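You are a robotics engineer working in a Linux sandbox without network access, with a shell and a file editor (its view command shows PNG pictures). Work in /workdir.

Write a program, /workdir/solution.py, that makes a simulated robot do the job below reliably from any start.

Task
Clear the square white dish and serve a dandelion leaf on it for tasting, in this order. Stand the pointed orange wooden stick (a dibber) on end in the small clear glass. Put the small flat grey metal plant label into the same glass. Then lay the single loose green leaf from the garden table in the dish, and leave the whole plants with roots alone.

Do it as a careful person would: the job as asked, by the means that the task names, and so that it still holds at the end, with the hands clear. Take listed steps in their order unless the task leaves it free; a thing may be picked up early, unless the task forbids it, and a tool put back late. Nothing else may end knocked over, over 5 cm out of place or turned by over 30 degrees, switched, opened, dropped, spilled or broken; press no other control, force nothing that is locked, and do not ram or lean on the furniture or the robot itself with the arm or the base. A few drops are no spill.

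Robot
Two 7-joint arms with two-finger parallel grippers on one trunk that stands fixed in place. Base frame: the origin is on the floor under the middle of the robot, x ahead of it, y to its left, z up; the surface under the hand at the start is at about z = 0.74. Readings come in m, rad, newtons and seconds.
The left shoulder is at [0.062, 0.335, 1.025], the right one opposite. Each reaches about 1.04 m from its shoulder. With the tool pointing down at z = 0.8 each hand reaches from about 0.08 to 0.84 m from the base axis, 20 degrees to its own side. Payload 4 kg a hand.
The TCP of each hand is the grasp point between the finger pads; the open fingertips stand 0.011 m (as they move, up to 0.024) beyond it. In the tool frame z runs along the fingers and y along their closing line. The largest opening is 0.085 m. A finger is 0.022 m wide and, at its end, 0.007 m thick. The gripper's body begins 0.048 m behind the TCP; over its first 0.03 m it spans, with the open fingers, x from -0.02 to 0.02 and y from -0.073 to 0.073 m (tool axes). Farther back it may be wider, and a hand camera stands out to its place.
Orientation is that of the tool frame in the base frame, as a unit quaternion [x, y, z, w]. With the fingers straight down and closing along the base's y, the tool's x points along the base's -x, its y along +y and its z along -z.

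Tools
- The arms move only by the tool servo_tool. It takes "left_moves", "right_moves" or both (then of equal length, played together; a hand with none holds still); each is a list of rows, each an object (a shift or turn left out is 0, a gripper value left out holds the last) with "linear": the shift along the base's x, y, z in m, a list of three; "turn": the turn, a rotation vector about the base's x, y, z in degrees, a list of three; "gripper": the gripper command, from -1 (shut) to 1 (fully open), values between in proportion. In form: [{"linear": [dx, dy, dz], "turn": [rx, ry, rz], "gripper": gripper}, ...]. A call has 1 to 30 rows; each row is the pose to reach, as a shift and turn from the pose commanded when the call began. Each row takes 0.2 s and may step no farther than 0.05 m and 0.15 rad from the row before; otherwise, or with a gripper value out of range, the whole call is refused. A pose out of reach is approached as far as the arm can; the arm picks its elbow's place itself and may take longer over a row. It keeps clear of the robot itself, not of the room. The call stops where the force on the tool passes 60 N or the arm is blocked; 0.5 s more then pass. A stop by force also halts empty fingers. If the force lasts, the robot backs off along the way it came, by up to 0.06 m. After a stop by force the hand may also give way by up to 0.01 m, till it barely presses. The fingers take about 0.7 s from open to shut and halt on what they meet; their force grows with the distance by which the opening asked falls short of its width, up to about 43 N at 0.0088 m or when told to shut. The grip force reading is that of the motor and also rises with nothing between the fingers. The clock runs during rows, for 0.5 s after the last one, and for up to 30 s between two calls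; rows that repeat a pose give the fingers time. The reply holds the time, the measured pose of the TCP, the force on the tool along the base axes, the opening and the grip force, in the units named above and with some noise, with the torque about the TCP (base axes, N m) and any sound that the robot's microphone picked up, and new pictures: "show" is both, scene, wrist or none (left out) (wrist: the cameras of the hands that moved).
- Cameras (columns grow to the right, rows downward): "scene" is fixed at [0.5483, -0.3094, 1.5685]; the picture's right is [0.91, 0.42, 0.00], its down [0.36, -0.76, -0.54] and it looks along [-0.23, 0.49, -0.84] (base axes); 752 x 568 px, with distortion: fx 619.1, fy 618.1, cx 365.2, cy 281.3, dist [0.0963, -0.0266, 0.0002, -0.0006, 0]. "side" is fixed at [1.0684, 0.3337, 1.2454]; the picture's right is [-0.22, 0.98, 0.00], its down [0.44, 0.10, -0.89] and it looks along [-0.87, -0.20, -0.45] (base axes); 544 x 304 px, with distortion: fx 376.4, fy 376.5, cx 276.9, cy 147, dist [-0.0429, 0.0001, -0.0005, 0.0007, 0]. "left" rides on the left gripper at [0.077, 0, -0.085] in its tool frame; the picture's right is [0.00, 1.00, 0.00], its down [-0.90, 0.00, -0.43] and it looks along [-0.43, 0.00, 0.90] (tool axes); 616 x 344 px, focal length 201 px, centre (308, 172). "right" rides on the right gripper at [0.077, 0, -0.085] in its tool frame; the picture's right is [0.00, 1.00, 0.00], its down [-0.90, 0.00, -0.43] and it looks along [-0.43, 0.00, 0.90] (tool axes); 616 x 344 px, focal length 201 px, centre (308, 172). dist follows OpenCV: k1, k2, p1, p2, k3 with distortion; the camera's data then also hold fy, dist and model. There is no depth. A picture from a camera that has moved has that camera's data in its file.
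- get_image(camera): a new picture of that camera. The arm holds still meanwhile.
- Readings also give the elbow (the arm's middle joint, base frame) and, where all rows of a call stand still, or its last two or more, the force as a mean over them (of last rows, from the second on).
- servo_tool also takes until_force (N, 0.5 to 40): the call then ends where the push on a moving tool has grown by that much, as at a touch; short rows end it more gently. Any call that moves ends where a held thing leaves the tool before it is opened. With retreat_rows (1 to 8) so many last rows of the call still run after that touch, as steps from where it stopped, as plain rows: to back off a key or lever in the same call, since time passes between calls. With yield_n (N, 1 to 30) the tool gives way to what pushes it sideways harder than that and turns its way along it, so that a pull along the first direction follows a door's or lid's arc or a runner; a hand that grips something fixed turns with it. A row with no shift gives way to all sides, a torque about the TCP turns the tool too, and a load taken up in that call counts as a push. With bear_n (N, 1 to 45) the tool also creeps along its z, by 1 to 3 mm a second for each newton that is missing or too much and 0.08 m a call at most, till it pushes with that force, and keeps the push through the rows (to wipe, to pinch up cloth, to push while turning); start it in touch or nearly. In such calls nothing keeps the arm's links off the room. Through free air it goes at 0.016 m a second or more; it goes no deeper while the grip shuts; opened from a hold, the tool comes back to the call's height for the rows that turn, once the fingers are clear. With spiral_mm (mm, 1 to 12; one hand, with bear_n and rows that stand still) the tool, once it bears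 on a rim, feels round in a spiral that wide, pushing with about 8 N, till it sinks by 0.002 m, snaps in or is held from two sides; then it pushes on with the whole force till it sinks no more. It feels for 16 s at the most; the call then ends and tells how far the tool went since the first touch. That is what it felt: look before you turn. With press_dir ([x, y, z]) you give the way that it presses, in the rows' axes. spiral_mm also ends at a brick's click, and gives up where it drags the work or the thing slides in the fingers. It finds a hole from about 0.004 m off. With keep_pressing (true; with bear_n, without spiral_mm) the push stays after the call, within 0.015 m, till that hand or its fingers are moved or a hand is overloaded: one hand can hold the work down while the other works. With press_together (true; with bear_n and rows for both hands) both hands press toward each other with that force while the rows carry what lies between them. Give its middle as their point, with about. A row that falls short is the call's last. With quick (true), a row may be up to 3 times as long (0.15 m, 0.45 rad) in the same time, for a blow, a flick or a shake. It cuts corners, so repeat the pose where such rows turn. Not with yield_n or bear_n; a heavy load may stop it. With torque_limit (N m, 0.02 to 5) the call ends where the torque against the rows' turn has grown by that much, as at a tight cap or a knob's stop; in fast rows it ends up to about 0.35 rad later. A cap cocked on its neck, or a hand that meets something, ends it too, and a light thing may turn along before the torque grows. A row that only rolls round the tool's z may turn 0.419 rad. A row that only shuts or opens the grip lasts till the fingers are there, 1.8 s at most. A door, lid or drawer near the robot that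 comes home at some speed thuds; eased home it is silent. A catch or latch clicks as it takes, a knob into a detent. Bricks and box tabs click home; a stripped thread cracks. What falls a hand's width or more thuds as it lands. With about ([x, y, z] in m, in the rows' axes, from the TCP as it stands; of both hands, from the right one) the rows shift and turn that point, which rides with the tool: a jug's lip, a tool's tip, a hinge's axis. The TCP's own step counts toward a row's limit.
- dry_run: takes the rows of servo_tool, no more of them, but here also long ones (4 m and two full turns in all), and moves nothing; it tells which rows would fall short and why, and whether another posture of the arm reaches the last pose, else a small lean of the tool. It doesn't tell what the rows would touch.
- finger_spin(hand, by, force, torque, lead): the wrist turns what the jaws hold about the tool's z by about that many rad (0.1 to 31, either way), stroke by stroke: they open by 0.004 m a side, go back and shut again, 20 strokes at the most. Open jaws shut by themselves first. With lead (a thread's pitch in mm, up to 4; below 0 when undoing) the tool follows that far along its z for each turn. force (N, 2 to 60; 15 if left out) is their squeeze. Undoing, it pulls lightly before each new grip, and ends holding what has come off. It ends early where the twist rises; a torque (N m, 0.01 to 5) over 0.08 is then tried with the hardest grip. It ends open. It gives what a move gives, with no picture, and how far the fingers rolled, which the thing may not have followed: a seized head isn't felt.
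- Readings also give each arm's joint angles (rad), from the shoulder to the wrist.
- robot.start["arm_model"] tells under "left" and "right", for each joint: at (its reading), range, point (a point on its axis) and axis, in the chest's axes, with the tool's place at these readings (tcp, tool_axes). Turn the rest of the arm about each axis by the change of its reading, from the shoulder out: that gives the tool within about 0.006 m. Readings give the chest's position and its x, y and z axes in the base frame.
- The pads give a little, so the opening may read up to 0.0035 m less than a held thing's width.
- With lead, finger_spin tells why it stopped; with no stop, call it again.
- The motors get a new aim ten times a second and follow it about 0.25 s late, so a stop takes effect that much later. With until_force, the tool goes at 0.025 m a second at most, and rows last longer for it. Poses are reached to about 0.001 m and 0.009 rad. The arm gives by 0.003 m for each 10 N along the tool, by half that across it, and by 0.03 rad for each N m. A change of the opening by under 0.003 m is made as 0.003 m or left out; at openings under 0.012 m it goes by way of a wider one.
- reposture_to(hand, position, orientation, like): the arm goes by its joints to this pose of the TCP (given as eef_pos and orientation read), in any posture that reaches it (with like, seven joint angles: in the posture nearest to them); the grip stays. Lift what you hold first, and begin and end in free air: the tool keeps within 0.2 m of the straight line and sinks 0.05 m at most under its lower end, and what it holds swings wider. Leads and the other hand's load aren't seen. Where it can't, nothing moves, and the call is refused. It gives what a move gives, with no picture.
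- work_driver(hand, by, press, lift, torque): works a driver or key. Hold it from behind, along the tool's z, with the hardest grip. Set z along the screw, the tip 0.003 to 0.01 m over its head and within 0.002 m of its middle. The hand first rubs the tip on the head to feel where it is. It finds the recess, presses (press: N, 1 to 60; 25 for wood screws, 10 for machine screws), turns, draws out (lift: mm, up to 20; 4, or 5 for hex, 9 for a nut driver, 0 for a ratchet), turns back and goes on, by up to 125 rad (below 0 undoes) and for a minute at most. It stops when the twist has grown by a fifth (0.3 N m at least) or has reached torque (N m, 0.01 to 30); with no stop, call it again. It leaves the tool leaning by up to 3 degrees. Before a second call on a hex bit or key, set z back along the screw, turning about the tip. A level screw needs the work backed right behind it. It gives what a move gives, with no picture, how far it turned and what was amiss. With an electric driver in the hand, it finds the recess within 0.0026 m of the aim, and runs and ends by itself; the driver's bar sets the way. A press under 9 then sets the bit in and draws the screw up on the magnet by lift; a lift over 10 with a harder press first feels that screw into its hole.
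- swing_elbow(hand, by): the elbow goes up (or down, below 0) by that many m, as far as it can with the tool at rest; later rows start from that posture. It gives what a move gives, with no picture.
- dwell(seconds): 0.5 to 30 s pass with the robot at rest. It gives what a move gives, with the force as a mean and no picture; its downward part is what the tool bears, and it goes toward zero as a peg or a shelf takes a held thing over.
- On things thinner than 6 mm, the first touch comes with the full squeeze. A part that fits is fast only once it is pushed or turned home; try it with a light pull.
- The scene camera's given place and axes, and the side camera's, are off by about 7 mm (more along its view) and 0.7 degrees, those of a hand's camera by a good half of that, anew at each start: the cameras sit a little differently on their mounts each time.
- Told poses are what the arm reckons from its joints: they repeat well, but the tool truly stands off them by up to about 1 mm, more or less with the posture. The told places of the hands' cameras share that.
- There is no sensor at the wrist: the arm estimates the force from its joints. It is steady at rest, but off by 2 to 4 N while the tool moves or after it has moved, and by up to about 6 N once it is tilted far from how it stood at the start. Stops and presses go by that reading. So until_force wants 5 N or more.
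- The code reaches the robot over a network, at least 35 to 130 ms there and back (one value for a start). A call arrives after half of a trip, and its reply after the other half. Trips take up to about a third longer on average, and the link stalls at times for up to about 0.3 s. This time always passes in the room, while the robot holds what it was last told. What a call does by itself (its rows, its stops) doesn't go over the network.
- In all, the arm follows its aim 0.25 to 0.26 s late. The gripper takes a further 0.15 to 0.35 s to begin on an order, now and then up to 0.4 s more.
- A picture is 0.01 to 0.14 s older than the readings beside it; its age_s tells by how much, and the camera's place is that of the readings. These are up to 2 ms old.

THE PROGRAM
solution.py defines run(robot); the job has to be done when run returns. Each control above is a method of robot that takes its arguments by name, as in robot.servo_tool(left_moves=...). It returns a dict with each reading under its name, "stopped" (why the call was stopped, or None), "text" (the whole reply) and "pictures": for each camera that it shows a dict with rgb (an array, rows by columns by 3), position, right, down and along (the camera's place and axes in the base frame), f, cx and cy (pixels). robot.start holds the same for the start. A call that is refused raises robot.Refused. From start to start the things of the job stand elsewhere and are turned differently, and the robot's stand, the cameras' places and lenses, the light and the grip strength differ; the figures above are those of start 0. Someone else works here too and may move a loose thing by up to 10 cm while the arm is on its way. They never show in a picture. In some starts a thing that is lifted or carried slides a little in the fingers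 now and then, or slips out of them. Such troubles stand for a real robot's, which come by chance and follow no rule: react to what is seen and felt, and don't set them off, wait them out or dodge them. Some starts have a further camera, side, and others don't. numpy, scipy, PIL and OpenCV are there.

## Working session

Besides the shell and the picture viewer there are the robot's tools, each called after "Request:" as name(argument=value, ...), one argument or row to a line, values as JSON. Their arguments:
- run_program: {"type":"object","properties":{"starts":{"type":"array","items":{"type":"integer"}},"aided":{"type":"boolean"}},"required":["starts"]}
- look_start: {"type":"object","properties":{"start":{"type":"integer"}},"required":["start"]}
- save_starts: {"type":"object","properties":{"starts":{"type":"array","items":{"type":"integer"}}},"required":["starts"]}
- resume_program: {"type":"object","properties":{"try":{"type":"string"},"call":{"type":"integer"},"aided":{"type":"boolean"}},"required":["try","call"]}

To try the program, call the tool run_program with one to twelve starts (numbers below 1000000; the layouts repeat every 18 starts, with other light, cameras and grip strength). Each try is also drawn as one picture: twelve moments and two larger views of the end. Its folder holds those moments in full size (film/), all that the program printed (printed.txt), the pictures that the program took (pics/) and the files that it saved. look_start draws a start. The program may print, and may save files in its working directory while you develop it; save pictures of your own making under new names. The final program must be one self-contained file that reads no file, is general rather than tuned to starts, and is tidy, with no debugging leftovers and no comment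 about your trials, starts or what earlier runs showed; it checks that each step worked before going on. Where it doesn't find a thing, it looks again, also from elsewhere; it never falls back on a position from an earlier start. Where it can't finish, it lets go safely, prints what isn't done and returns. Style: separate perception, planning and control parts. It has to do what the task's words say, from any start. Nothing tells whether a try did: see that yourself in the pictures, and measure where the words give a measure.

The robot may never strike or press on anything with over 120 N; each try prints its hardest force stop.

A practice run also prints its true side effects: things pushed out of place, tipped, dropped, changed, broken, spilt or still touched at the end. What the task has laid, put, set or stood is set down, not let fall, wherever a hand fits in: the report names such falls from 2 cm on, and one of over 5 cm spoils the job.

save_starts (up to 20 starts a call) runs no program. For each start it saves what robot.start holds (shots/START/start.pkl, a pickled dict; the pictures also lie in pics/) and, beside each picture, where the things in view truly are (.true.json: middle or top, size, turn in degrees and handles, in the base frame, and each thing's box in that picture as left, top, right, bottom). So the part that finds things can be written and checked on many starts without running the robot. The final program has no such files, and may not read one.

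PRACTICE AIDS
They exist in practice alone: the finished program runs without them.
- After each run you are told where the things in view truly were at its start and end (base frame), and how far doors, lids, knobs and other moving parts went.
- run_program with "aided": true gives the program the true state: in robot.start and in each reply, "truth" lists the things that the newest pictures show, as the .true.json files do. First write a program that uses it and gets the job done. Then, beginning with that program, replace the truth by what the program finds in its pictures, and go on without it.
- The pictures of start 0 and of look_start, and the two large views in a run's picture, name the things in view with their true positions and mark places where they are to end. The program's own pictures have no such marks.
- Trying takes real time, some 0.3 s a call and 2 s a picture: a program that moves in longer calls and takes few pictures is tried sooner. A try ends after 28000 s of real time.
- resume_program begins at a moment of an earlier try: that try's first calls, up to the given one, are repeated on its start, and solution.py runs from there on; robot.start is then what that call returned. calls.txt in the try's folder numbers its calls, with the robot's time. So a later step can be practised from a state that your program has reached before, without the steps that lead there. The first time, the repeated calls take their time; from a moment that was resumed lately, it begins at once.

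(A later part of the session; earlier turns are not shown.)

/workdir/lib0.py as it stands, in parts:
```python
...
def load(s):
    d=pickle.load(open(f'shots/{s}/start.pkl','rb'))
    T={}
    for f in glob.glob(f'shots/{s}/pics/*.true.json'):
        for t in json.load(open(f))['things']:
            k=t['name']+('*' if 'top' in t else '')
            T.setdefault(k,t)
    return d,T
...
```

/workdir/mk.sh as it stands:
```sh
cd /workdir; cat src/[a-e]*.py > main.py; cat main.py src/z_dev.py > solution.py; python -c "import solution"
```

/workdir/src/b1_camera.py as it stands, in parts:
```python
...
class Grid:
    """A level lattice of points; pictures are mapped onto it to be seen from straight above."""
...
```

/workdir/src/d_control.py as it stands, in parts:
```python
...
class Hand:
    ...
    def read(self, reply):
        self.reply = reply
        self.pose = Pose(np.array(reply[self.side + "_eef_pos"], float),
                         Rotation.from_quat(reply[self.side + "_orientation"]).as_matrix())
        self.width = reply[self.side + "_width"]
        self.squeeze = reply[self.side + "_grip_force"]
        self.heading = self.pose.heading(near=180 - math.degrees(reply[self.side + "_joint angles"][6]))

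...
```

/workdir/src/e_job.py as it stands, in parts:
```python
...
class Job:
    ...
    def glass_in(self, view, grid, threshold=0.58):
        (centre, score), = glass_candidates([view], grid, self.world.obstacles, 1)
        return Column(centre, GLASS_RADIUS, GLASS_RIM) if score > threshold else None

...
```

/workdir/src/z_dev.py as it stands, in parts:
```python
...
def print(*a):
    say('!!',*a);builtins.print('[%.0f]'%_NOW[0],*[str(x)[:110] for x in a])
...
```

```bash
cd /workdir && cat src/e_job.py src/z_dev.py dl.py; ls runs | tail -30
```

```text
# ======================================================================================
# The job
# ======================================================================================

RIGHT_SHOULDER, RIGHT_REST = np.array([0.062, -0.335, 1.025]), np.array([0.27, -0.58, 1.08])
SURVEY = [(75, -10, (0.45, -0.17, 1.06)), (130, -15, (0.42, 0.00, 1.02)), (180, 15, (0.55, 0.12, 1.09)),
          (180, -8, (0.43, 0.25, 1.05)), (230, -20, (0.53, 0.42, 1.07)), (285, -10, (0.52, 0.28, 1.03))]
SWEEP = [(x, y) for x, ys in ((0.38, (-0.25, -0.05, 0.15, 0.35)), (0.56, (0.4, 0.2, 0.0, -0.2))) for y in ys]
ATTEMPTS = 5


class Setback(Exception):
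    """A step did not work out; the job looks again and goes on from what it sees."""


class Job:
    def __init__(self, robot):
        self.robot = robot
        self.hand = Hand(robot, "left")
        self.calibration = Calibration(np.zeros(3), np.zeros(3), 0.74, np.ones(3))
        self.world = World(self.calibration.table, [])
        self.views = []
        self.seen = {}   # where each loose thing was last seen

    # ---- Getting about ----

    def travel(self, goal, width=None, load=None, then=()):
        """Take a clear route to the pose, if the arm can also go on through `then`; tells whether it did."""
        hand = self.hand
        ways = routes(self.world, hand.pose, hand.heading, goal, max(width or 0, hand.width), load)
        for path in itertools.islice(ways, 0, 4, 3):
            if hand.reaches(path + list(then)):
                self.carry_out(path, width=width)
                return True
        return False

    def carry_out(self, path, **options):
        stopped = self.hand.move(path, **options)
        if stopped:
            raise Setback("the move was stopped: " + stopped)

    def first_feasible(self, plans, approach, what, **options):
        """Travel to the first plan whose approach(plan), a list of poses, is in reach."""
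        for plan in itertools.islice(plans, 25):
            first, *rest = approach(plan)
            if self.travel(first, then=rest, **options):
                return plan
        raise Setback("there is no clear way to " + what)

    # ---- Looking ----

    def view(self):
        picture = self.hand.picture()
        return View(picture, self.hand.pose, self.hand.width, self.calibration)

    def look_at(self, point, heading=None, distance=0.21, slant=5.0):
        heading = self.hand.heading if heading is None else heading
        self.first_feasible(viewpoints(self.world, point, heading, distance, slant), lambda pose: [pose],
                            "a viewpoint", width=FULL_OPENING)
        return self.view()

    def search(self, name, find, places, heading=None):
        """Look for a thing at the likely places, then all over the table; find(view, grid) tells it."""
        for index, place in enumerate(list(places) + SWEEP):
            point = at_height(place, self.world.table)
            try:
                view = self.look_at(point, heading, 0.22 if index < len(places) else 0.27)
            except Setback:
                continue
            found = find(view, Grid(point[:2], 0.2, 0.0015))
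            if found and flat_distance(found.centre, point) > 0.05:
                view = self.look_at(found.centre, heading)
                found = find(view, Grid(found.centre[:2], 0.12, 0.0015))
            if found:
                self.seen[name] = found
                return found
        raise Setback(f"the {name} is nowhere to be seen")

    def glass_in(self, view, grid, threshold=0.58):
        (centre, score), = glass_candidates([view], grid, self.world.obstacles, 1)
        return Column(centre, GLASS_RADIUS, GLASS_RIM) if score > threshold else None

    def survey(self):
        """Look over the table, calibrate the camera on it, and find the things."""
        hand, world = self.hand, self.world
        views = [View(self.robot.start["pictures"]["left"], hand.pose, hand.width, self.calibration)]
        for heading, tilt, lens in SURVEY if hand.heading < 180 else SURVEY[::-1]:
            if self.travel(placing(tool(heading, tilt), LENS, lens), width=FULL_OPENING):
                views.append(self.view())
        self.calibration = calibrate(views, self.calibration)
        self.views = views
        world.table = self.calibration.table
        world.obstacles = find_obstacles(views)
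        world.dish = find_dish(views) or self.search("dish", lambda view, grid: find_dish([view], grid), [])
        self.seen["dibber"] = find_lying_dibber(views, WORK_AREA, world.dish)
        self.seen["leaf"] = find_leaf(views, WORK_AREA, world.table + 0.002)
        places = glass_candidates(views, Grid((0.5, 0.15), (0.3, 0.45), 0.0015), world.obstacles, 3)
        world.glass = self.search("glass", self.glass_in, [centre for centre, _ in places], 180)

    def places_of(self, name):
        return [thing.centre for thing in (self.seen.get(name), self.world.dish) if thing]

    def refresh(self, view):
        """Bring dish and glass up to date from a view that may show them."""
        world = self.world
        world.dish = find_dish([view], Grid(world.dish.centre[:2], 0.2, 0.002)) or world.dish

    # ---- The dibber ----

    def pick_dibber(self):
        hand, world = self.hand, self.world

        def find(view, grid):
            self.refresh(view)
            return find_lying_dibber([view], grid, world.dish)

        last = self.seen.get("dibber")
        dibber = self.search("dibber", find, self.places_of("dibber"), last and yaw_of(last.axis))
        grasp = self.first_feasible(dibber_grasps(world, dibber), lambda pose: [pose.backed(0.05), pose],
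                                    "the dibber", width=DIBBER_OPENING)
        now = self.seen["dibber"] = find(self.view(), Grid(dibber.centre[:2], 0.18, 0.002))
        if not now or np.linalg.norm(now.at(0.06) - dibber.at(0.06)) > 0.006:
            raise Setback("the dibber has moved")
        grasp = grasp.shifted(now.at(0.014) - dibber.at(0.014))
        self.carry_out([grasp.backed(0.015)], step=0.02)
        hand.feel(grasp)
        hand.grip(0.0)
        if not 0.008 < hand.width < 0.021:
            raise Setback("the fingers missed the dibber")
        held = now.into(hand.pose)
        held = Rod(held.centre * [1, 0, 1], unit(held.axis * [1, 0, 1]))
        self.carry_out([hand.pose.shifted(0.05 * UP)], step=0.015)
        return self.held_dibber(held)[0]

    def held_dibber(self, held):
        view = self.view()
        held = self.hand.width > 0.005 and find_held_dibber(view, held)
        if not held:
            raise Setback("the dibber has left the fingers")
        return held, view

    def stand_dibber(self):
        hand, world = self.hand, self.world
        held = self.pick_dibber()

        def approach(heading):
            pose = dibber_stand(world, held, heading)
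            return [pose.shifted(0.072 * UP), pose, pose.backed(0.05)]

        heading = self.first_feasible(dibber_stand_headings(world, held, hand.heading), approach, "the glass",
                                      load=rod_points(held, DIBBER_LENGTH))
        for lift in (0.062, 0.025, 0.008):
            held, view = self.held_dibber(held)
            world.glass = self.glass_in(view, Grid(world.glass.centre[:2], 0.14, 0.001), 0.3) or world.glass
            self.carry_out([dibber_stand(world, held, heading).shifted(lift * UP)], step=0.012)
        hand.feel(dibber_stand(world, held, heading).shifted(-0.005 * UP), step=0.0015)
        self.view()
        hand.grip(0.03)
        self.carry_out([hand.pose.backed(0.05)], step=0.015)
        views = [self.view(), self.look_at(world.glass.centre + 0.05 * UP, heading + 60, 0.25, 25)]
        world.standing = find_standing_dibber(views, world.glass)
        if not world.standing:
            raise Setback("the dibber does not stand in the glass")

    # ---- The label ----

    def find_label(self, view, grid):
        self.refresh(view)
        return find_lying_label([view], grid, self.world.dish, self.world.obstacles + [self.world.glass])

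    def label_again(self, label):
        now = self.seen["label"] = self.find_label(self.view(), Grid(label.centre[:2], 0.14, 0.0015))
        if now and now.axis @ label.axis < 0:
            now = now.reversed()
        if not now or np.linalg.norm(now.at(0.025) - label.at(0.025)) > 0.005:
            raise Setback("the label has moved")
        return now

    def perch_label(self, label):
        """Pinch the flat label by its edges and lay it across the dish's rim."""
        hand, world = self.hand, self.world
        pinch, label, perch = self.first_feasible(
            label_pinches(world, label), lambda plan: [plan[0].shifted(0.04 * UP), plan[0]], "the label",
            width=LABEL_OPENING)
        now = self.label_again(label)
        swing = turn(UP, yaw_of(now.axis) - yaw_of(label.axis))
        pinch = Pose(now.centre + swing @ (pinch.pos - label.centre), swing @ pinch.rot)
        self.carry_out([pinch.shifted(0.004 * UP)], step=0.015)
        for _ in range(4):
            hand.feel(pinch.shifted(-0.004 * UP), step=0.001)
            hand.servo([{"linear": [0, 0, -0.001]}] * 2)
            hand.grip(0.0084)
            if 8 < hand.squeeze < 26:
                break
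            hand.grip(LABEL_OPENING)
            self.carry_out([pinch.shifted(0.004 * UP)])
        else:
            raise Setback("the fingers do not catch the label's edges")
        swing = turn(UP, yaw_of(perch.axis) - yaw_of(now.axis))
        over = Pose(at_height(perch.centre + swing @ (hand.pose.pos - now.centre),
                              hand.pose.pos[2] + world.table + DISH_RIM + 0.005 - now.centre[2]),
                    swing @ hand.pose.rot)
        self.carry_out([hand.pose.shifted(0.004 * UP), Pose(at_height(hand.pose.pos, over.pos[2]), hand.pose.rot), over],
                       step=0.012)
        hand.grip(0.02, rows=3)
        self.carry_out([hand.pose.shifted(0.04 * UP)], step=0.015)
        self.seen["label"] = self.find_label(self.view(), Grid(perch.centre[:2], 0.14, 0.0015))
        return self.seen["label"]

    def pick_label(self):
        hand, world = self.hand, self.world
        label = self.search("label", self.find_label, self.places_of("label"), 170)
        for _ in range(4):
            if not label or abs(elevation_of(label.axis)) > 8:
                break
            label = self.perch_label(label)
        if not label or abs(elevation_of(label.axis)) <= 8:
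            raise Setback("the label does not lie across the rim")
        label = label if label.axis[2] > 0 else label.reversed()
        grasp = self.first_feasible(label_grasps(world, label), lambda pose: [pose.backed(0.04), pose],
                                    "the label's raised end", width=0.02)
        now = self.label_again(label)
        grasp = grasp.shifted(now.at(LABEL_GRIP) - label.at(LABEL_GRIP))
        self.carry_out([grasp.backed(0.015)], step=0.015)
        hand.feel(grasp)
        hand.grip(0.0075)
        held = now.into(hand.pose)
        held = Rod(held.centre * [1, 0, 1], unit(held.axis * [1, 0, 1]))
        self.carry_out([hand.pose.shifted(0.04 * UP)], step=0.012)
        return self.held_label(held)[0]

    def held_label(self, held):
        view = self.view()
        if self.hand.width < 0.0088:
            raise Setback("the label has left the fingers")
        return find_held_label(view, held) or held, view

    def put_label(self):
        hand, world = self.hand, self.world
        held = self.pick_label()
        drop = self.first_feasible(label_drops(world, held, hand.heading),
                                   lambda pose: [pose.shifted(0.06 * label_way(pose, held)), pose], "the glass",
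                                   load=rod_points(held, LABEL_LENGTH))
        self.held_label(held)
        self.carry_out([drop.shifted(0.02 * label_way(drop, held))], step=0.012)
        self.held_label(held)
        hand.feel(drop, step=0.002)
        self.view()
        hand.grip(LABEL_OPENING)
        self.carry_out([hand.pose.shifted(0.06 * label_way(drop, held))], step=0.012)
        self.view()
        self.look_at(world.glass.centre + 0.03 * UP, None, 0.23, 10)

    # ---- The leaf ----

    def lay_leaf(self):
        hand, world = self.hand, self.world

        def find(view, grid):
            return find_leaf([view], grid, world.table + 0.002)

        leaf = self.search("leaf", find, self.places_of("leaf"), 150)
        grasp = self.first_feasible(leaf_grasps(world, leaf), lambda pose: [pose.shifted(0.05 * UP), pose],
                                    "the leaf", width=LEAF_OPENING)
        self.view()
        self.carry_out([grasp.shifted(0.005 * UP)], step=0.015)
        hand.feel(grasp.shifted(-0.005 * UP), step=0.001)
        hand.servo([{"linear": [0, 0, -0.001]}] * 2)
        hand.grip(0.0)
        held = leaf.into(hand.pose)
        self.carry_out([hand.pose.shifted(0.05 * UP)], step=0.012)
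        self.view()
        lay = self.first_feasible(leaf_lays(world, held, hand.heading), lambda pose: [pose.shifted(0.04 * UP), pose],
                                  "the dish", load=rod_points(held, LEAF_LENGTH))
        self.view()
        self.carry_out([lay], step=0.01)
        self.view()
        hand.grip(LEAF_OPENING)
        self.carry_out([hand.pose.shifted(0.06 * UP)], step=0.012)
        self.look_at(world.dish.centre)

    # ---- The whole ----

    def recover(self):
        self.hand.grip(max(self.hand.width + 0.008, 0.02))
        self.hand.move([self.hand.pose.shifted(0.05 * UP)], step=0.015)

    def run(self):
        Hand(self.robot, "right").swing_aside(RIGHT_SHOULDER, RIGHT_REST)
        self.survey()
        for step in (self.stand_dibber, self.put_label, self.lay_leaf):
            for _ in range(2):
                try:
                    step()
                    break
                except Setback as setback:
                    print(setback)
                    self.recover()
            else:
                return


def run(robot):
    Job(robot).run()


# ---------------- development harness ----------------
import pickle, builtins, time as _time, traceback
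_LOG=[];_T={};_OUT=[];_NOW=[0.0,0]
def say(*a):
    _OUT.append('[%5.1f c%d] '%tuple(_NOW)+' '.join(map(str,a)))
def print(*a):
    say('!!',*a);builtins.print('[%.0f]'%_NOW[0],*[str(x)[:110] for x in a])
def _f(v,k=1000,n=1): return '('+','.join(('%.'+str(n)+'f')%(x*k) for x in v)+')'
class _Spy:
    def __init__(s,robot): s._r=robot;s.start=robot.start;s._note('start',{},robot.start)
    def _note(s,name,k,r):
        _LOG.append((name,k,r))
        if name!='start':_NOW[1]+=1
        _NOW[0]=r.get('time',_NOW[0])
        if r.get('pictures'):
            _T.clear()
            for t in r.get('truth') or []:
                if 'top' not in t:_T[t['name']]=t
        if name=='servo_tool' and 'left_moves' in k and ('until_force' in k or r['stopped'] or 'linear' not in k['left_moves'][0] and 'show' not in k):
            say('   servo',_f(r['left_eef_pos']),'w',r['left_width'],'gf',r['left_grip_force'],'F',r['left_contact_force'],(r['stopped'] or '')[:70])
        if name=='dry_run' and 'short' in r['text']: say('   dry',r['text'][:100])
    def __getattr__(s,name):
        if name=='Refused':return s._r.Refused
        def call(**k):
            r=getattr(s._r,name)(**k);s._note(name,k,r);return r
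        return call
def _rod(r): return r and _f(r.centre)+' yaw %.1f el %.1f'%(yaw_of(r.axis),elevation_of(r.axis))
def _tr(n):
    t=_T.get(n)
    return '| T '+_f(t['centre'],n=0)+' %s %s %s'%(t.get('yaw',''),t.get('tilt',''),t.get('top_z','')) if t else ''
def _watch(name,show):
    f=globals()[name]
    def g(*a,**k):
        t=_time.process_time();r=f(*a,**k);say(name,'%.1fs'%(_time.process_time()-t),show(r,*a));return r
    globals()[name]=g
_fo=fit_outline;_C=[0]
def fit_outline(*a,**k):
    r=_fo(*a,**k);_C[0]=round(float(r[1]),2);return r
DN,LN,FN,GN,SN='wooden dibber','zinc plant label','dandelion leaf','small glass','square dish'
_watch('find_lying_dibber',lambda r,*a:f'{_rod(r)} c{_C[0]} {_tr(DN)}')
_watch('find_standing_dibber',lambda r,*a:f'{_rod(r)} c{_C[0]} {_tr(DN)}')
_watch('find_held_dibber',lambda r,v,h:f'{_rod(r and r.out_of(v.pose))} c{_C[0]} moved {r and _f(r.at(-0.06)-h.at(-0.06))} {_tr(DN)}')
_watch('find_held_label',lambda r,v,h:f'{_rod(r and r.out_of(v.pose))} c{_C[0]} was {_rod(h.out_of(v.pose))} {_tr(LN)}')
_watch('find_lying_label',lambda r,*a:f'{_rod(r)} c{_C[0]} {_tr(LN)}')
_watch('find_leaf',lambda r,*a:f'{_rod(r)} {_tr(FN)}')
_watch('find_dish',lambda r,*a:f'{r and _f(r.centre)} {r and round(r.yaw%90,1)} c{_C[0]} {_tr(SN)}')
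_watch('find_obstacles',lambda r,*a:[_f(c.centre[:2],n=0) for c in r])
_watch('glass_candidates',lambda r,*a:f'{[(_f(c[:2]),round(s,2)) for c,s in r]} {_tr(GN)}')
_watch('calibrate',lambda r,*a:f'{_f(r.shift)} {_f(r.twist,57.3,2)} {r.table:.4f}')
for _n in ('dibber_grasps','dibber_stand_headings','label_pinches','label_grasps','label_drops','leaf_grasps','leaf_lays'):
    _watch(_n,lambda r,*a:len(r))
def _pose(p): return _f(p.pos)+' h%.0f z%s'%(p.heading(),_f(p.rot[:,2],1,2))
_ff=Job.first_feasible
def _ff2(s,plans,approach,what,**k):
    r=_ff(s,plans,approach,what,**k);a=approach(r);p=a[min(1,len(a)-1)]
    say('chose',what,_pose(p),'room %.1f'%(1000*s.world.hand_room([p],round(k.get('width') or s.hand.width,3))));return r
Job.first_feasible=_ff2
_run=run
def run(robot):
    try: _run(_Spy(robot))
    except Exception:
        say(traceback.format_exc());raise
    finally:
        open('out.txt','w').write('\n'.join(_OUT)+'\n');pickle.dump(_LOG,open('log.pkl','wb'))
"""dev helpers"""
import glob,pickle,time,sys
src=''.join(open(f).read() for f in sorted(glob.glob('/workdir/src/[abc]*.py')))
exec(compile(src,'main','exec'))
np.set_printoptions(precision=4,suppress=True,linewidth=160)
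def cal0(): return Calibration(np.zeros(3),np.zeros(3),0.74,np.ones(3))
def mkview(r,cal):
    v=View(r['pictures']['left'],Pose(np.array(r['left_eef_pos']),Rotation.from_quat(r['left_orientation']).as_matrix()),r['left_width'],cal)
    v.tag=r.get('tag');v.truth=r.get('truth',[]);v.r=r;return v
def survey(d):
    L=pickle.load(open(d+'/log.pkl','rb'));T={}
    for r in L:
        for t in r.get('truth',[]):
            if 'top' not in t:T[t['name']]=t
    return [mkview(r,cal0()) for r in L],T
DIRS=sorted(glob.glob('/workdir/runs/01[45]_*'),key=lambda d:int(d.split('start')[1]))
def bgr(a): return np.clip(a,0,255).astype(np.uint8)[:,:,::-1].copy() if a.ndim==3 else cv2.cvtColor(np.clip(a,0,255).astype(np.uint8),cv2.COLOR_GRAY2BGR)
def tile(ims,cols,out):
    h=max(m.shape[0] for m in ims);w=max(m.shape[1] for m in ims)
    ims=[cv2.copyMakeBorder(m,0,h-m.shape[0],0,w-m.shape[1],0) for m in ims]
    while len(ims)%cols: ims.append(ims[0]*0)
    cv2.imwrite(out,np.vstack([np.hstack(ims[i:i+cols]) for i in range(0,len(ims),cols)]))
def calsurvey(d):
    V,T=survey(d);c=Calibration(*pickle.load(open('/workdir/cal.pkl','rb'))[d])
    for v in V:v.calibrate(c)
    return V,T,c
def runviews(d):
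    L=pickle.load(open(d+'/log.pkl','rb'));V=[]
    for i,(n,k,r) in enumerate(L):
        if r.get('pictures') and 'left' in r['pictures']:
            v=mkview(r,cal0());v.call=i;V.append(v)
    return V,L
def tru(v,name):
    for t in v.truth:
        if t['name']==name and 'top' not in t:return t
002_start0
003_start12
004_start12
005_start12
006_start12
007_start12
008_start12
009_start12
010_start12
011_start12
012_start12
013_start12
014_start18
014_start25
014_start27
015_start20
015_start21
015_start22
015_start28
015_start31
015_start32
015_start33
015_start34
016_start30
017_start30
```

```bash
cd /workdir && python - <<'E'
s=open('src/e_job.py').read()
s=s.replace("            world.glass = self.glass_in(view, Grid(world.glass.centre[:2], 0.14, 0.001), 0.3) or world.glass\n","            self.glass_in(view, Grid(world.glass.centre[:2], 0.14, 0.001), 0.3)\n")
open('src/e_job.py','w').write(s)
E
sh mk.sh
```

```text
(no output)
```

Request:
run_program(
  starts=[30],
  aided=true,
)

```text
start 30: the program ran to its end; ended at 168 s after 106 calls; force stops 0; side effects: none; picture: runs/018_start30/film.png
truly, at the start (base frame, m): wooden dibber middle [0.48, 0.113, 0.76], turned 161.0 degrees; small glass top [0.47, 0.297, 0.749], turned 34.0 degrees; zinc plant label middle [0.514, 0.121, 0.747], turned -22.0 degrees; dandelion leaf middle [0.47, -0.171, 0.741], its own corners [[0.418, -0.118, 0.741], [0.481, -0.215, 0.743], [0.514, -0.204, 0.743], [0.423, -0.114, 0.741]], 100% lying open; dish top [0.527, 0.141, 0.746], turned 71.0 degrees; small glass middle [0.47, 0.297, 0.769], turned 34.0 degrees; twine spool middle [0.506, 0.036, 0.778], turned 90.0 degrees; twine end middle [0.552, 0.032, 0.752]; square dish middle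 [0.527, 0.141, 0.749], turned 71.0 degrees; short twine middle [0.591, -0.023, 0.741]; twine coil middle [0.592, 0.064, 0.742]; wooden salad bowl middle [0.715, 0.46, 0.795], turned 90.0 degrees; cigarette stub middle [0.661, 0.046, 0.76], turned 98.0 degrees; cigarette stub middle [0.668, 0.036, 0.753], turned 170.0 degrees; cigarette stub middle [0.675, 0.048, 0.76], turned 78.0 degrees; cigarette stub middle [0.674, 0.047, 0.753], turned -174.0 degrees
truly, at the end (base frame, m): wooden dibber middle [0.456, 0.312, 0.811], turned 134.0 degrees; small glass top [0.47, 0.297, 0.749], turned 34.0 degrees; zinc plant label middle [0.476, 0.3, 0.772], turned -67.0 degrees; dandelion leaf middle [0.522, 0.134, 0.754], its own corners [[0.467, 0.17, 0.756], [0.527, 0.1, 0.747], [0.556, 0.1, 0.766], [0.466, 0.164, 0.758]], 100% lying open; dish top [0.527, 0.141, 0.746], turned 71.0 degrees; square dish middle [0.527, 0.141, 0.749], turned 71.0 degrees; small glass middle [0.47, 0.297, 0.769], turned 34.0 degrees; twine spool middle [0.506, 0.036, 0.778], turned 90.0 degrees; twine coil middle [0.592, 0.064, 0.742]; twine end middle [0.552, 0.032, 0.752]; cigarette stub middle [0.672, 0.069, 0.753], turned -178.0 degrees; cigarette stub middle [0.661, 0.046, 0.76], turned 98.0 degrees; cigarette stub middle [0.667, 0.058, 0.753], turned 174.0 degrees; ashtray middle [0.67, 0.052, 0.753], turned 90.0 degrees; cigarette stub middle [0.675, 0.048, 0.76], turned 78.0 degrees; cigarette stub middle [0.674, 0.047, 0.753], turned -174.0 degrees
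```

```bash
cd /workdir && cat runs/018_start30/out.txt; ls runs/018_start30 runs/018_start30/pics runs/018_start30/film
```

```text
[ 29.1 c19] calibrate 5.3s (-2.4,0.7,3.2) (-0.29,-0.01,-0.22) 0.7410
[ 29.1 c19] find_obstacles 0.8s ['(504,39)', '(711,459)', '(738,33)', '(666,54)']
[ 29.1 c19] find_dish 0.6s (526.4,142.6,741.0) 71.4 c0.78 | T (527,141,749) 71.0 1 
[ 29.1 c19] find_lying_dibber 1.9s (480.2,113.9,760.7) yaw 162.0 el 6.0 c0.44 | T (480,113,760) 161.0 5 
[ 29.1 c19] find_leaf 0.2s (471.6,-167.8,743.0) yaw -51.1 el 0.0 | T (470,-171,741)   0.744
[ 29.1 c19] glass_candidates 2.1s [('(468.5,298.5)', 0.7), ('(396.5,-234.0)', 0.25), ('(563.0,37.5)', 0.24)] | T (470,297,769) 34.0 0 
[ 43.8 c21] chose a viewpoint (426.6,298.5,863.1) h180 z(0.17,-0.00,-0.98) room 148.0
[ 44.6 c22] glass_candidates 0.1s [('(470.0,298.5)', 0.73)] | T (470,297,769) 34.0 0 
[ 47.0 c24] chose a viewpoint (440.3,126.8,863.1) h162 z(0.17,-0.05,-0.98) room 52.7
[ 47.8 c25] find_dish 0.2s (526.7,142.5,741.0) 71.6 c0.81 | T (527,141,749) 71.0 1 
[ 47.8 c25] find_lying_dibber 0.8s (480.3,113.7,760.7) yaw 161.7 el 6.0 c0.51 | T (480,113,760) 161.0 5 
[ 47.8 c25] dibber_grasps 0.1s 9
[ 51.8 c27] chose the dibber (449.0,124.1,782.0) h162 z(0.42,-0.14,-0.90) room 35.0
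[ 52.5 c28] find_dish 0.2s (526.4,142.4,741.0) 71.2 c0.8 | T (527,141,749) 71.0 1 
[ 52.5 c28] find_lying_dibber 0.8s (480.5,113.5,760.7) yaw 161.6 el 6.0 c0.52 | T (480,113,760) 161.0 5 
[ 56.7 c30]    servo (449.1,124.1,781.1) w 0.026 gf 0.1 F [0.2, 2.2, 0.3] 
[ 58.5 c31]    servo (449.1,124.0,781.2) w 0.0136 gf 22.7 F [0.1, 2.1, 0.3] 
[ 60.9 c33] find_held_dibber 0.2s (479.0,113.9,812.5) yaw 161.7 el 3.0 c0.66 moved (0.4,0.0,-4.8) | T (481,113,810) 161.0 5 
[ 60.9 c33] dibber_stand_headings 0.1s 21
[ 65.8 c35] chose the glass (462.7,305.8,847.0) h135 z(-0.50,0.50,-0.71) room 23.3
[ 66.6 c36] find_held_dibber 0.3s (456.0,311.7,880.8) yaw 134.2 el 77.2 c0.56 moved (-0.4,0.0,5.3) | T (455,312,880) 132.0 76 
[ 66.6 c36] glass_candidates 0.1s [('(471.0,297.5)', 0.63)] | T (470,297,769) 34.0 0 
[ 68.7 c38] find_held_dibber 0.3s (457.7,311.0,872.7) yaw 135.4 el 73.4 c0.52 moved (0.9,0.0,-0.2) | T (457,312,872) 133.0 72 
[ 68.7 c38] glass_candidates 0.1s [('(470.0,297.5)', 0.65)] | T (470,297,769) 34.0 0 
[ 71.5 c40] find_held_dibber 0.3s (456.6,312.1,836.9) yaw 134.6 el 73.6 c0.59 moved (0.1,0.0,-0.7) | T (456,313,836) 133.0 73 
[ 71.5 c40] glass_candidates 0.1s [('(469.0,298.5)', 0.56)] | T (470,297,769) 34.0 0 
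[ 75.4 c42]    servo (462.1,306.4,850.7) w 0.0136 gf 23.5 F [3.3, -0.9, 2.1] stopped in row 8 (left hand): the force on the tool changed by as much
[ 78.0 c44]    servo (462.1,306.4,850.7) w 0.0304 gf 0.1 F [3.4, -1.1, 1.5] 
[ 84.5 c48] chose a viewpoint (484.6,302.4,947.2) h195 z(-0.17,-0.04,-0.98) room 137.1
[ 85.3 c49] find_standing_dibber 0.5s (455.9,312.1,811.1) yaw 132.9 el 73.1 c0.58 | T (456,312,811) 134.0 73 
[ 88.9 c51] chose a viewpoint (485.2,149.6,863.1) h170 z(0.17,-0.03,-0.98) room 42.1
[ 89.7 c52] find_dish 0.1s (526.5,142.7,741.0) 71.4 c0.88 | T (527,141,748) 71.0 1 
[ 89.7 c52] find_lying_label 0.3s (513.3,122.0,747.7) yaw 157.8 el 0.0 c0.72 | T (514,121,747) -22.0 1 
[ 89.7 c52] label_pinches 0.1s 5
[ 93.2 c54] chose the label (496.8,128.7,773.0) h158 z(0.32,-0.13,-0.94) room 11.8
[ 94.0 c55] find_dish 0.1s (526.4,142.9,741.0) 71.7 c0.9 | T (527,141,748) 71.0 1 
[ 94.0 c55] find_lying_label 0.2s (513.6,122.3,747.7) yaw 158.2 el 0.0 c0.66 | T (514,121,747) -22.0 1 
[ 97.8 c57]    servo (496.7,128.2,772.0) w 0.0143 gf 0.1 F [-0.2, 1.2, 1.6] stopped in row 7 (left hand): the force on the tool changed by as much
[100.5 c59]    servo (496.8,128.4,771.9) w 0.0096 gf 15.5 F [0.9, 1.1, 3.8] 
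[104.1 c61]    servo (457.6,139.4,785.3) w 0.0205 gf 0.1 F [0.5, 0.7, -0.6] 
[106.3 c63] find_dish 0.2s (526.9,142.5,741.0) 71.7 c0.79 | T (527,141,749) 71.0 1 
[106.3 c63] find_lying_label 0.3s (474.3,133.4,754.9) yaw 160.5 el 14.3 c0.44 | T (475,132,753) -20.0 13 
[106.3 c63] label_grasps 0.0s 25
[108.5 c65] chose the label's raised end (451.0,141.7,779.9) h160 z(0.47,-0.17,-0.87) room 49.7
[109.3 c66] find_dish 0.1s (526.5,142.7,741.0) 71.6 c0.84 | T (527,141,749) 71.0 1 
[109.3 c66] find_lying_label 0.2s (474.2,133.6,754.9) yaw 160.2 el 14.3 c0.46 | T (475,132,753) -20.0 13 
[112.7 c68]    servo (450.9,142.2,780.4) w 0.0205 gf 0.0 F [-0.6, 2.6, 2.3] 
[114.6 c69]    servo (450.9,142.2,780.4) w 0.0099 gf 18.6 F [-0.6, 2.7, 2.4] 
[117.0 c71] find_held_label 0.1s (475.1,133.8,794.8) yaw 160.5 el 14.5 c0.84 was (474.8,133.9,795.0) yaw 160.5 el 14.3 | T (476,133,793) -21.0 13 
[117.0 c71] label_drops 1.0s 245
[122.0 c73] chose the glass (478.6,290.4,827.4) h137 z(-0.29,0.27,-0.92) room 4.5
[122.8 c74] find_held_label 0.1s (479.3,290.1,851.1) yaw 136.1 el 67.6 c0.43 was (479.1,290.4,851.8) yaw 136.1 el 67.9 | T (478,290,849) -47.0 66 
[125.2 c76] find_held_label 0.1s (473.7,294.2,802.8) yaw 137.7 el 78.6 c0.47 was (475.3,292.7,811.3) yaw 137.2 el 68.1 | T (475,292,809) -46.0 67 
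[128.2 c77]    servo (479.4,290.4,827.6) w 0.0099 gf 18.6 F [2.0, 0.2, 1.8] 
[130.6 c79]    servo (479.5,290.4,827.7) w 0.0152 gf 0.1 F [1.1, 0.6, 1.8] 
[135.2 c83] chose a viewpoint (448.6,318.6,906.1) h137 z(0.06,-0.06,-1.00) room 46.2
[139.9 c86] chose a viewpoint (435.3,-146.8,863.1) h150 z(0.15,-0.09,-0.98) room 109.5
[140.7 c87] find_leaf 0.0s (472.1,-169.7,743.0) yaw -50.9 el 0.0 | T (470,-171,741)   0.744
[140.7 c87] leaf_grasps 0.0s 4
[143.9 c89] chose the leaf (469.6,-166.6,765.0) h129 z(-0.00,0.00,-1.00) room 115.6
[149.2 c92]    servo (469.5,-166.5,762.4) w 0.0403 gf 0.1 F [0.5, 1.7, 0.7] stopped in row 11 (left hand): the force on the tool changed by as muc
[152.5 c94]    servo (469.9,-167.7,764.1) w 0.0019 gf 22.5 F [0.3, 1.3, 4.9] 
[155.1 c96] leaf_lays 0.0s 4
[158.5 c98] chose the dish (524.8,145.0,774.7) h117 z(-0.00,0.00,-1.00) room 32.0
[163.8 c102]    servo (524.6,144.8,774.7) w 0.04 gf 0.0 F [0.4, 0.5, 0.9] 
[167.3 c105] chose a viewpoint (507.0,180.7,853.1) h117 z(0.08,-0.15,-0.98) room 81.0
runs/018_start30:
calls.txt
film
film.png
log.pkl
out.txt
pics
printed.txt
solution.py

runs/018_start30/film:
00_0s.png
01_17s.png
02_39s.png
03_52s.png
04_66s.png
05_78s.png
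06_96s.png
07_109s.png
08_122s.png
09_136s.png
10_153s.png
11_168s.png

runs/018_start30/pics:
000_left.json
000_left.png
000_right.json
000_right.png
000_scene.json
000_scene.png
000_side.json
000_side.png
005_left.json
005_left.png
008_left.json
008_left.png
012_left.json
012_left.png
015_left.json
015_left.png
019_left.json
019_left.png
022_left.json
022_left.png
026_left.json
026_left.png
030_left.json
030_left.png
034_left.json
034_left.png
040_left.json
040_left.png
044_left.json
044_left.png
046_left.json
046_left.png
048_left.json
048_left.png
052_left.json
052_left.png
056_left.json
056_left.png
060_left.json
060_left.png
063_left.json
063_left.png
067_left.json
067_left.png
077_left.json
077_left.png
081_left.json
081_left.png
087_left.json
087_left.png
091_left.json
091_left.png
093_left.json
093_left.png
095_left.json
095_left.png
099_left.json
099_left.png
102_left.json
102_left.png
106_left.json
106_left.png
110_left.json
110_left.png
117_left.json
117_left.png
120_left.json
120_left.png
123_left.json
123_left.png
128_left.json
128_left.png
```

View /workdir/runs/018_start30/film.png

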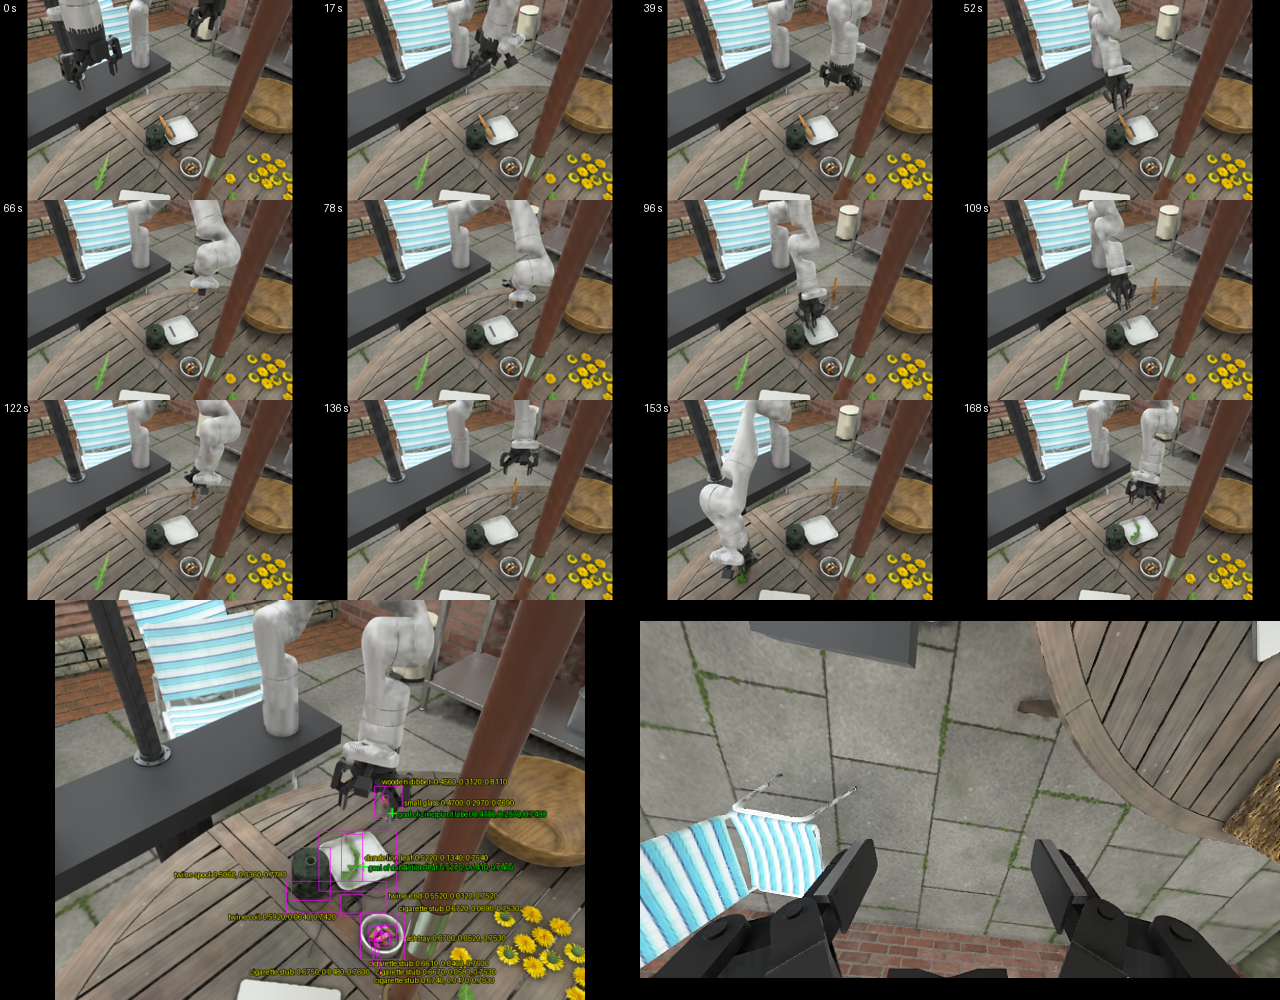

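```bash
cd /workdir && cat mont.py; P=runs/018_start30/pics; python mont.py m.png 3 0.85 $P/087_left.png $P/091_left.png $P/093_left.png $P/095_left.png $P/099_left.png $P/102_left.png $P/110_left.png $P/117_left.png $P/120_left.png $P/123_left.png $P/128_left.png $P/046_left.png
```

```text
import sys,cv2,glob,numpy as np,os
# usage: mont.py out cols scale files...
out,cols,sc=sys.argv[1],int(sys.argv[2]),float(sys.argv[3]);fs=sys.argv[4:]
ims=[]
for f in fs:
    m=cv2.imread(f);m=cv2.resize(m,None,fx=sc,fy=sc,interpolation=cv2.INTER_CUBIC if sc>1 else cv2.INTER_AREA)
    cv2.putText(m,os.path.basename(f)[:-4],(5,18),0,0.6,(0,0,255),2);ims.append(m)
h=max(m.shape[0] for m in ims);w=max(m.shape[1] for m in ims)
ims=[cv2.copyMakeBorder(m,0,h-m.shape[0],0,w-m.shape[1],0) for m in ims]
while len(ims)%cols: ims.append(ims[0]*0)
cv2.imwrite(out,np.vstack([np.hstack(ims[i:i+cols]) for i in range(0,len(ims),cols)]))
```

View /workdir/m.png

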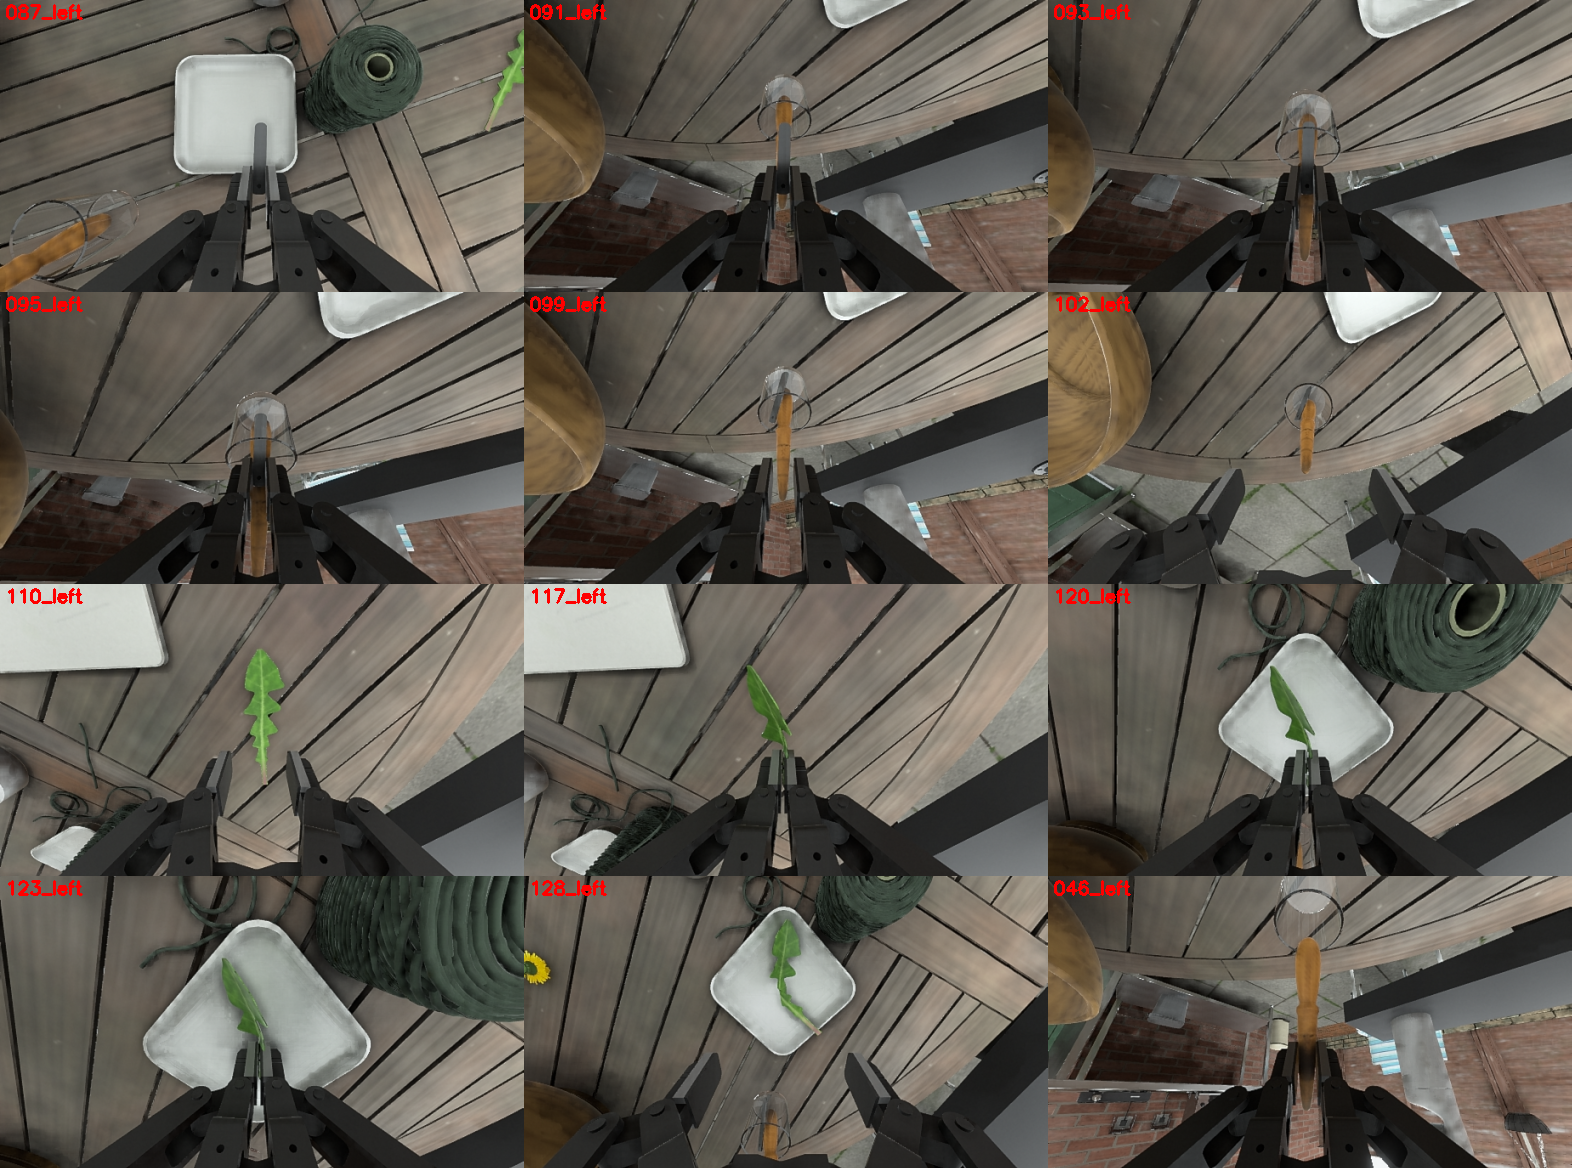

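```bash
cd /workdir && python - <<'E'
import cv2,numpy as np
P='runs/018_start30/pics/'
a=cv2.imread(P+'110_left.png')[60:260,240:380];b=cv2.imread(P+'117_left.png')[60:260,230:370];c=cv2.imread(P+'128_left.png')[20:220,230:400]
cv2.imwrite('m.png',cv2.resize(np.hstack([a,b,c]),None,fx=3.4,fy=3.4,interpolation=cv2.INTER_CUBIC))
E
sed -n 84,108p runs/018_start30/calls.txt | cut -c1-200; cat start0/pics/000_scene.json | head -c 600; ls shots | head -3; python - <<'E'
import json,glob
for f in glob.glob('/workdir/shots/0/pics/*scene*.true.json'):
    for t in json.load(open(f)) if isinstance(json.load(open(f)),list) else json.load(open(f))['things']:
        if 'leaf' in t['name']: print(t)
E
```

```text
84 136.0 s servo_tool
85 136.2 s dry_run
86 139.9 s servo_tool
87 140.7 s servo_tool
88 140.9 s dry_run
89 143.9 s servo_tool
90 144.7 s servo_tool
91 146.3 s servo_tool
92 149.2 s servo_tool
93 150.1 s servo_tool
94 152.5 s servo_tool
95 154.3 s servo_tool
96 155.1 s servo_tool
97 155.3 s dry_run
98 158.5 s servo_tool
99 159.3 s servo_tool
100 161.1 s servo_tool
101 161.8 s servo_tool
102 163.8 s servo_tool
103 165.6 s servo_tool
104 165.7 s dry_run
105 167.3 s servo_tool
106 168.1 s servo_tool
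{"position": [0.5483, -0.3094, 1.5685], "right": [0.9069, 0.4213, 0.0], "down": [0.3551, -0.7644, -0.5382], "along": [-0.2267, 0.4881, -0.8428], "f": 619.1, "cx": 365.2, "cy": 281.3, "fy": 618.1, "dist": [0.0963, -0.0266, 0.0002, -0.0006, 0], "model": "radial", "age_s": 0.027}0
1
10
{'name': 'dandelion leaf', 'centre': [0.47, -0.121, 0.741], 'corners': [[0.418, -0.068, 0.741], [0.494, -0.173, 0.742], [0.518, -0.173, 0.741], [0.423, -0.064, 0.741]], 'top_z': 0.744, 'own_corners': [[0.418, -0.068, 0.741], [0.481, -0.165, 0.743], [0.514, -0.154, 0.743], [0.423, -0.064, 0.741]], 'lies_open': 1.0, 'box': [350, 432, 390, 545]}
```

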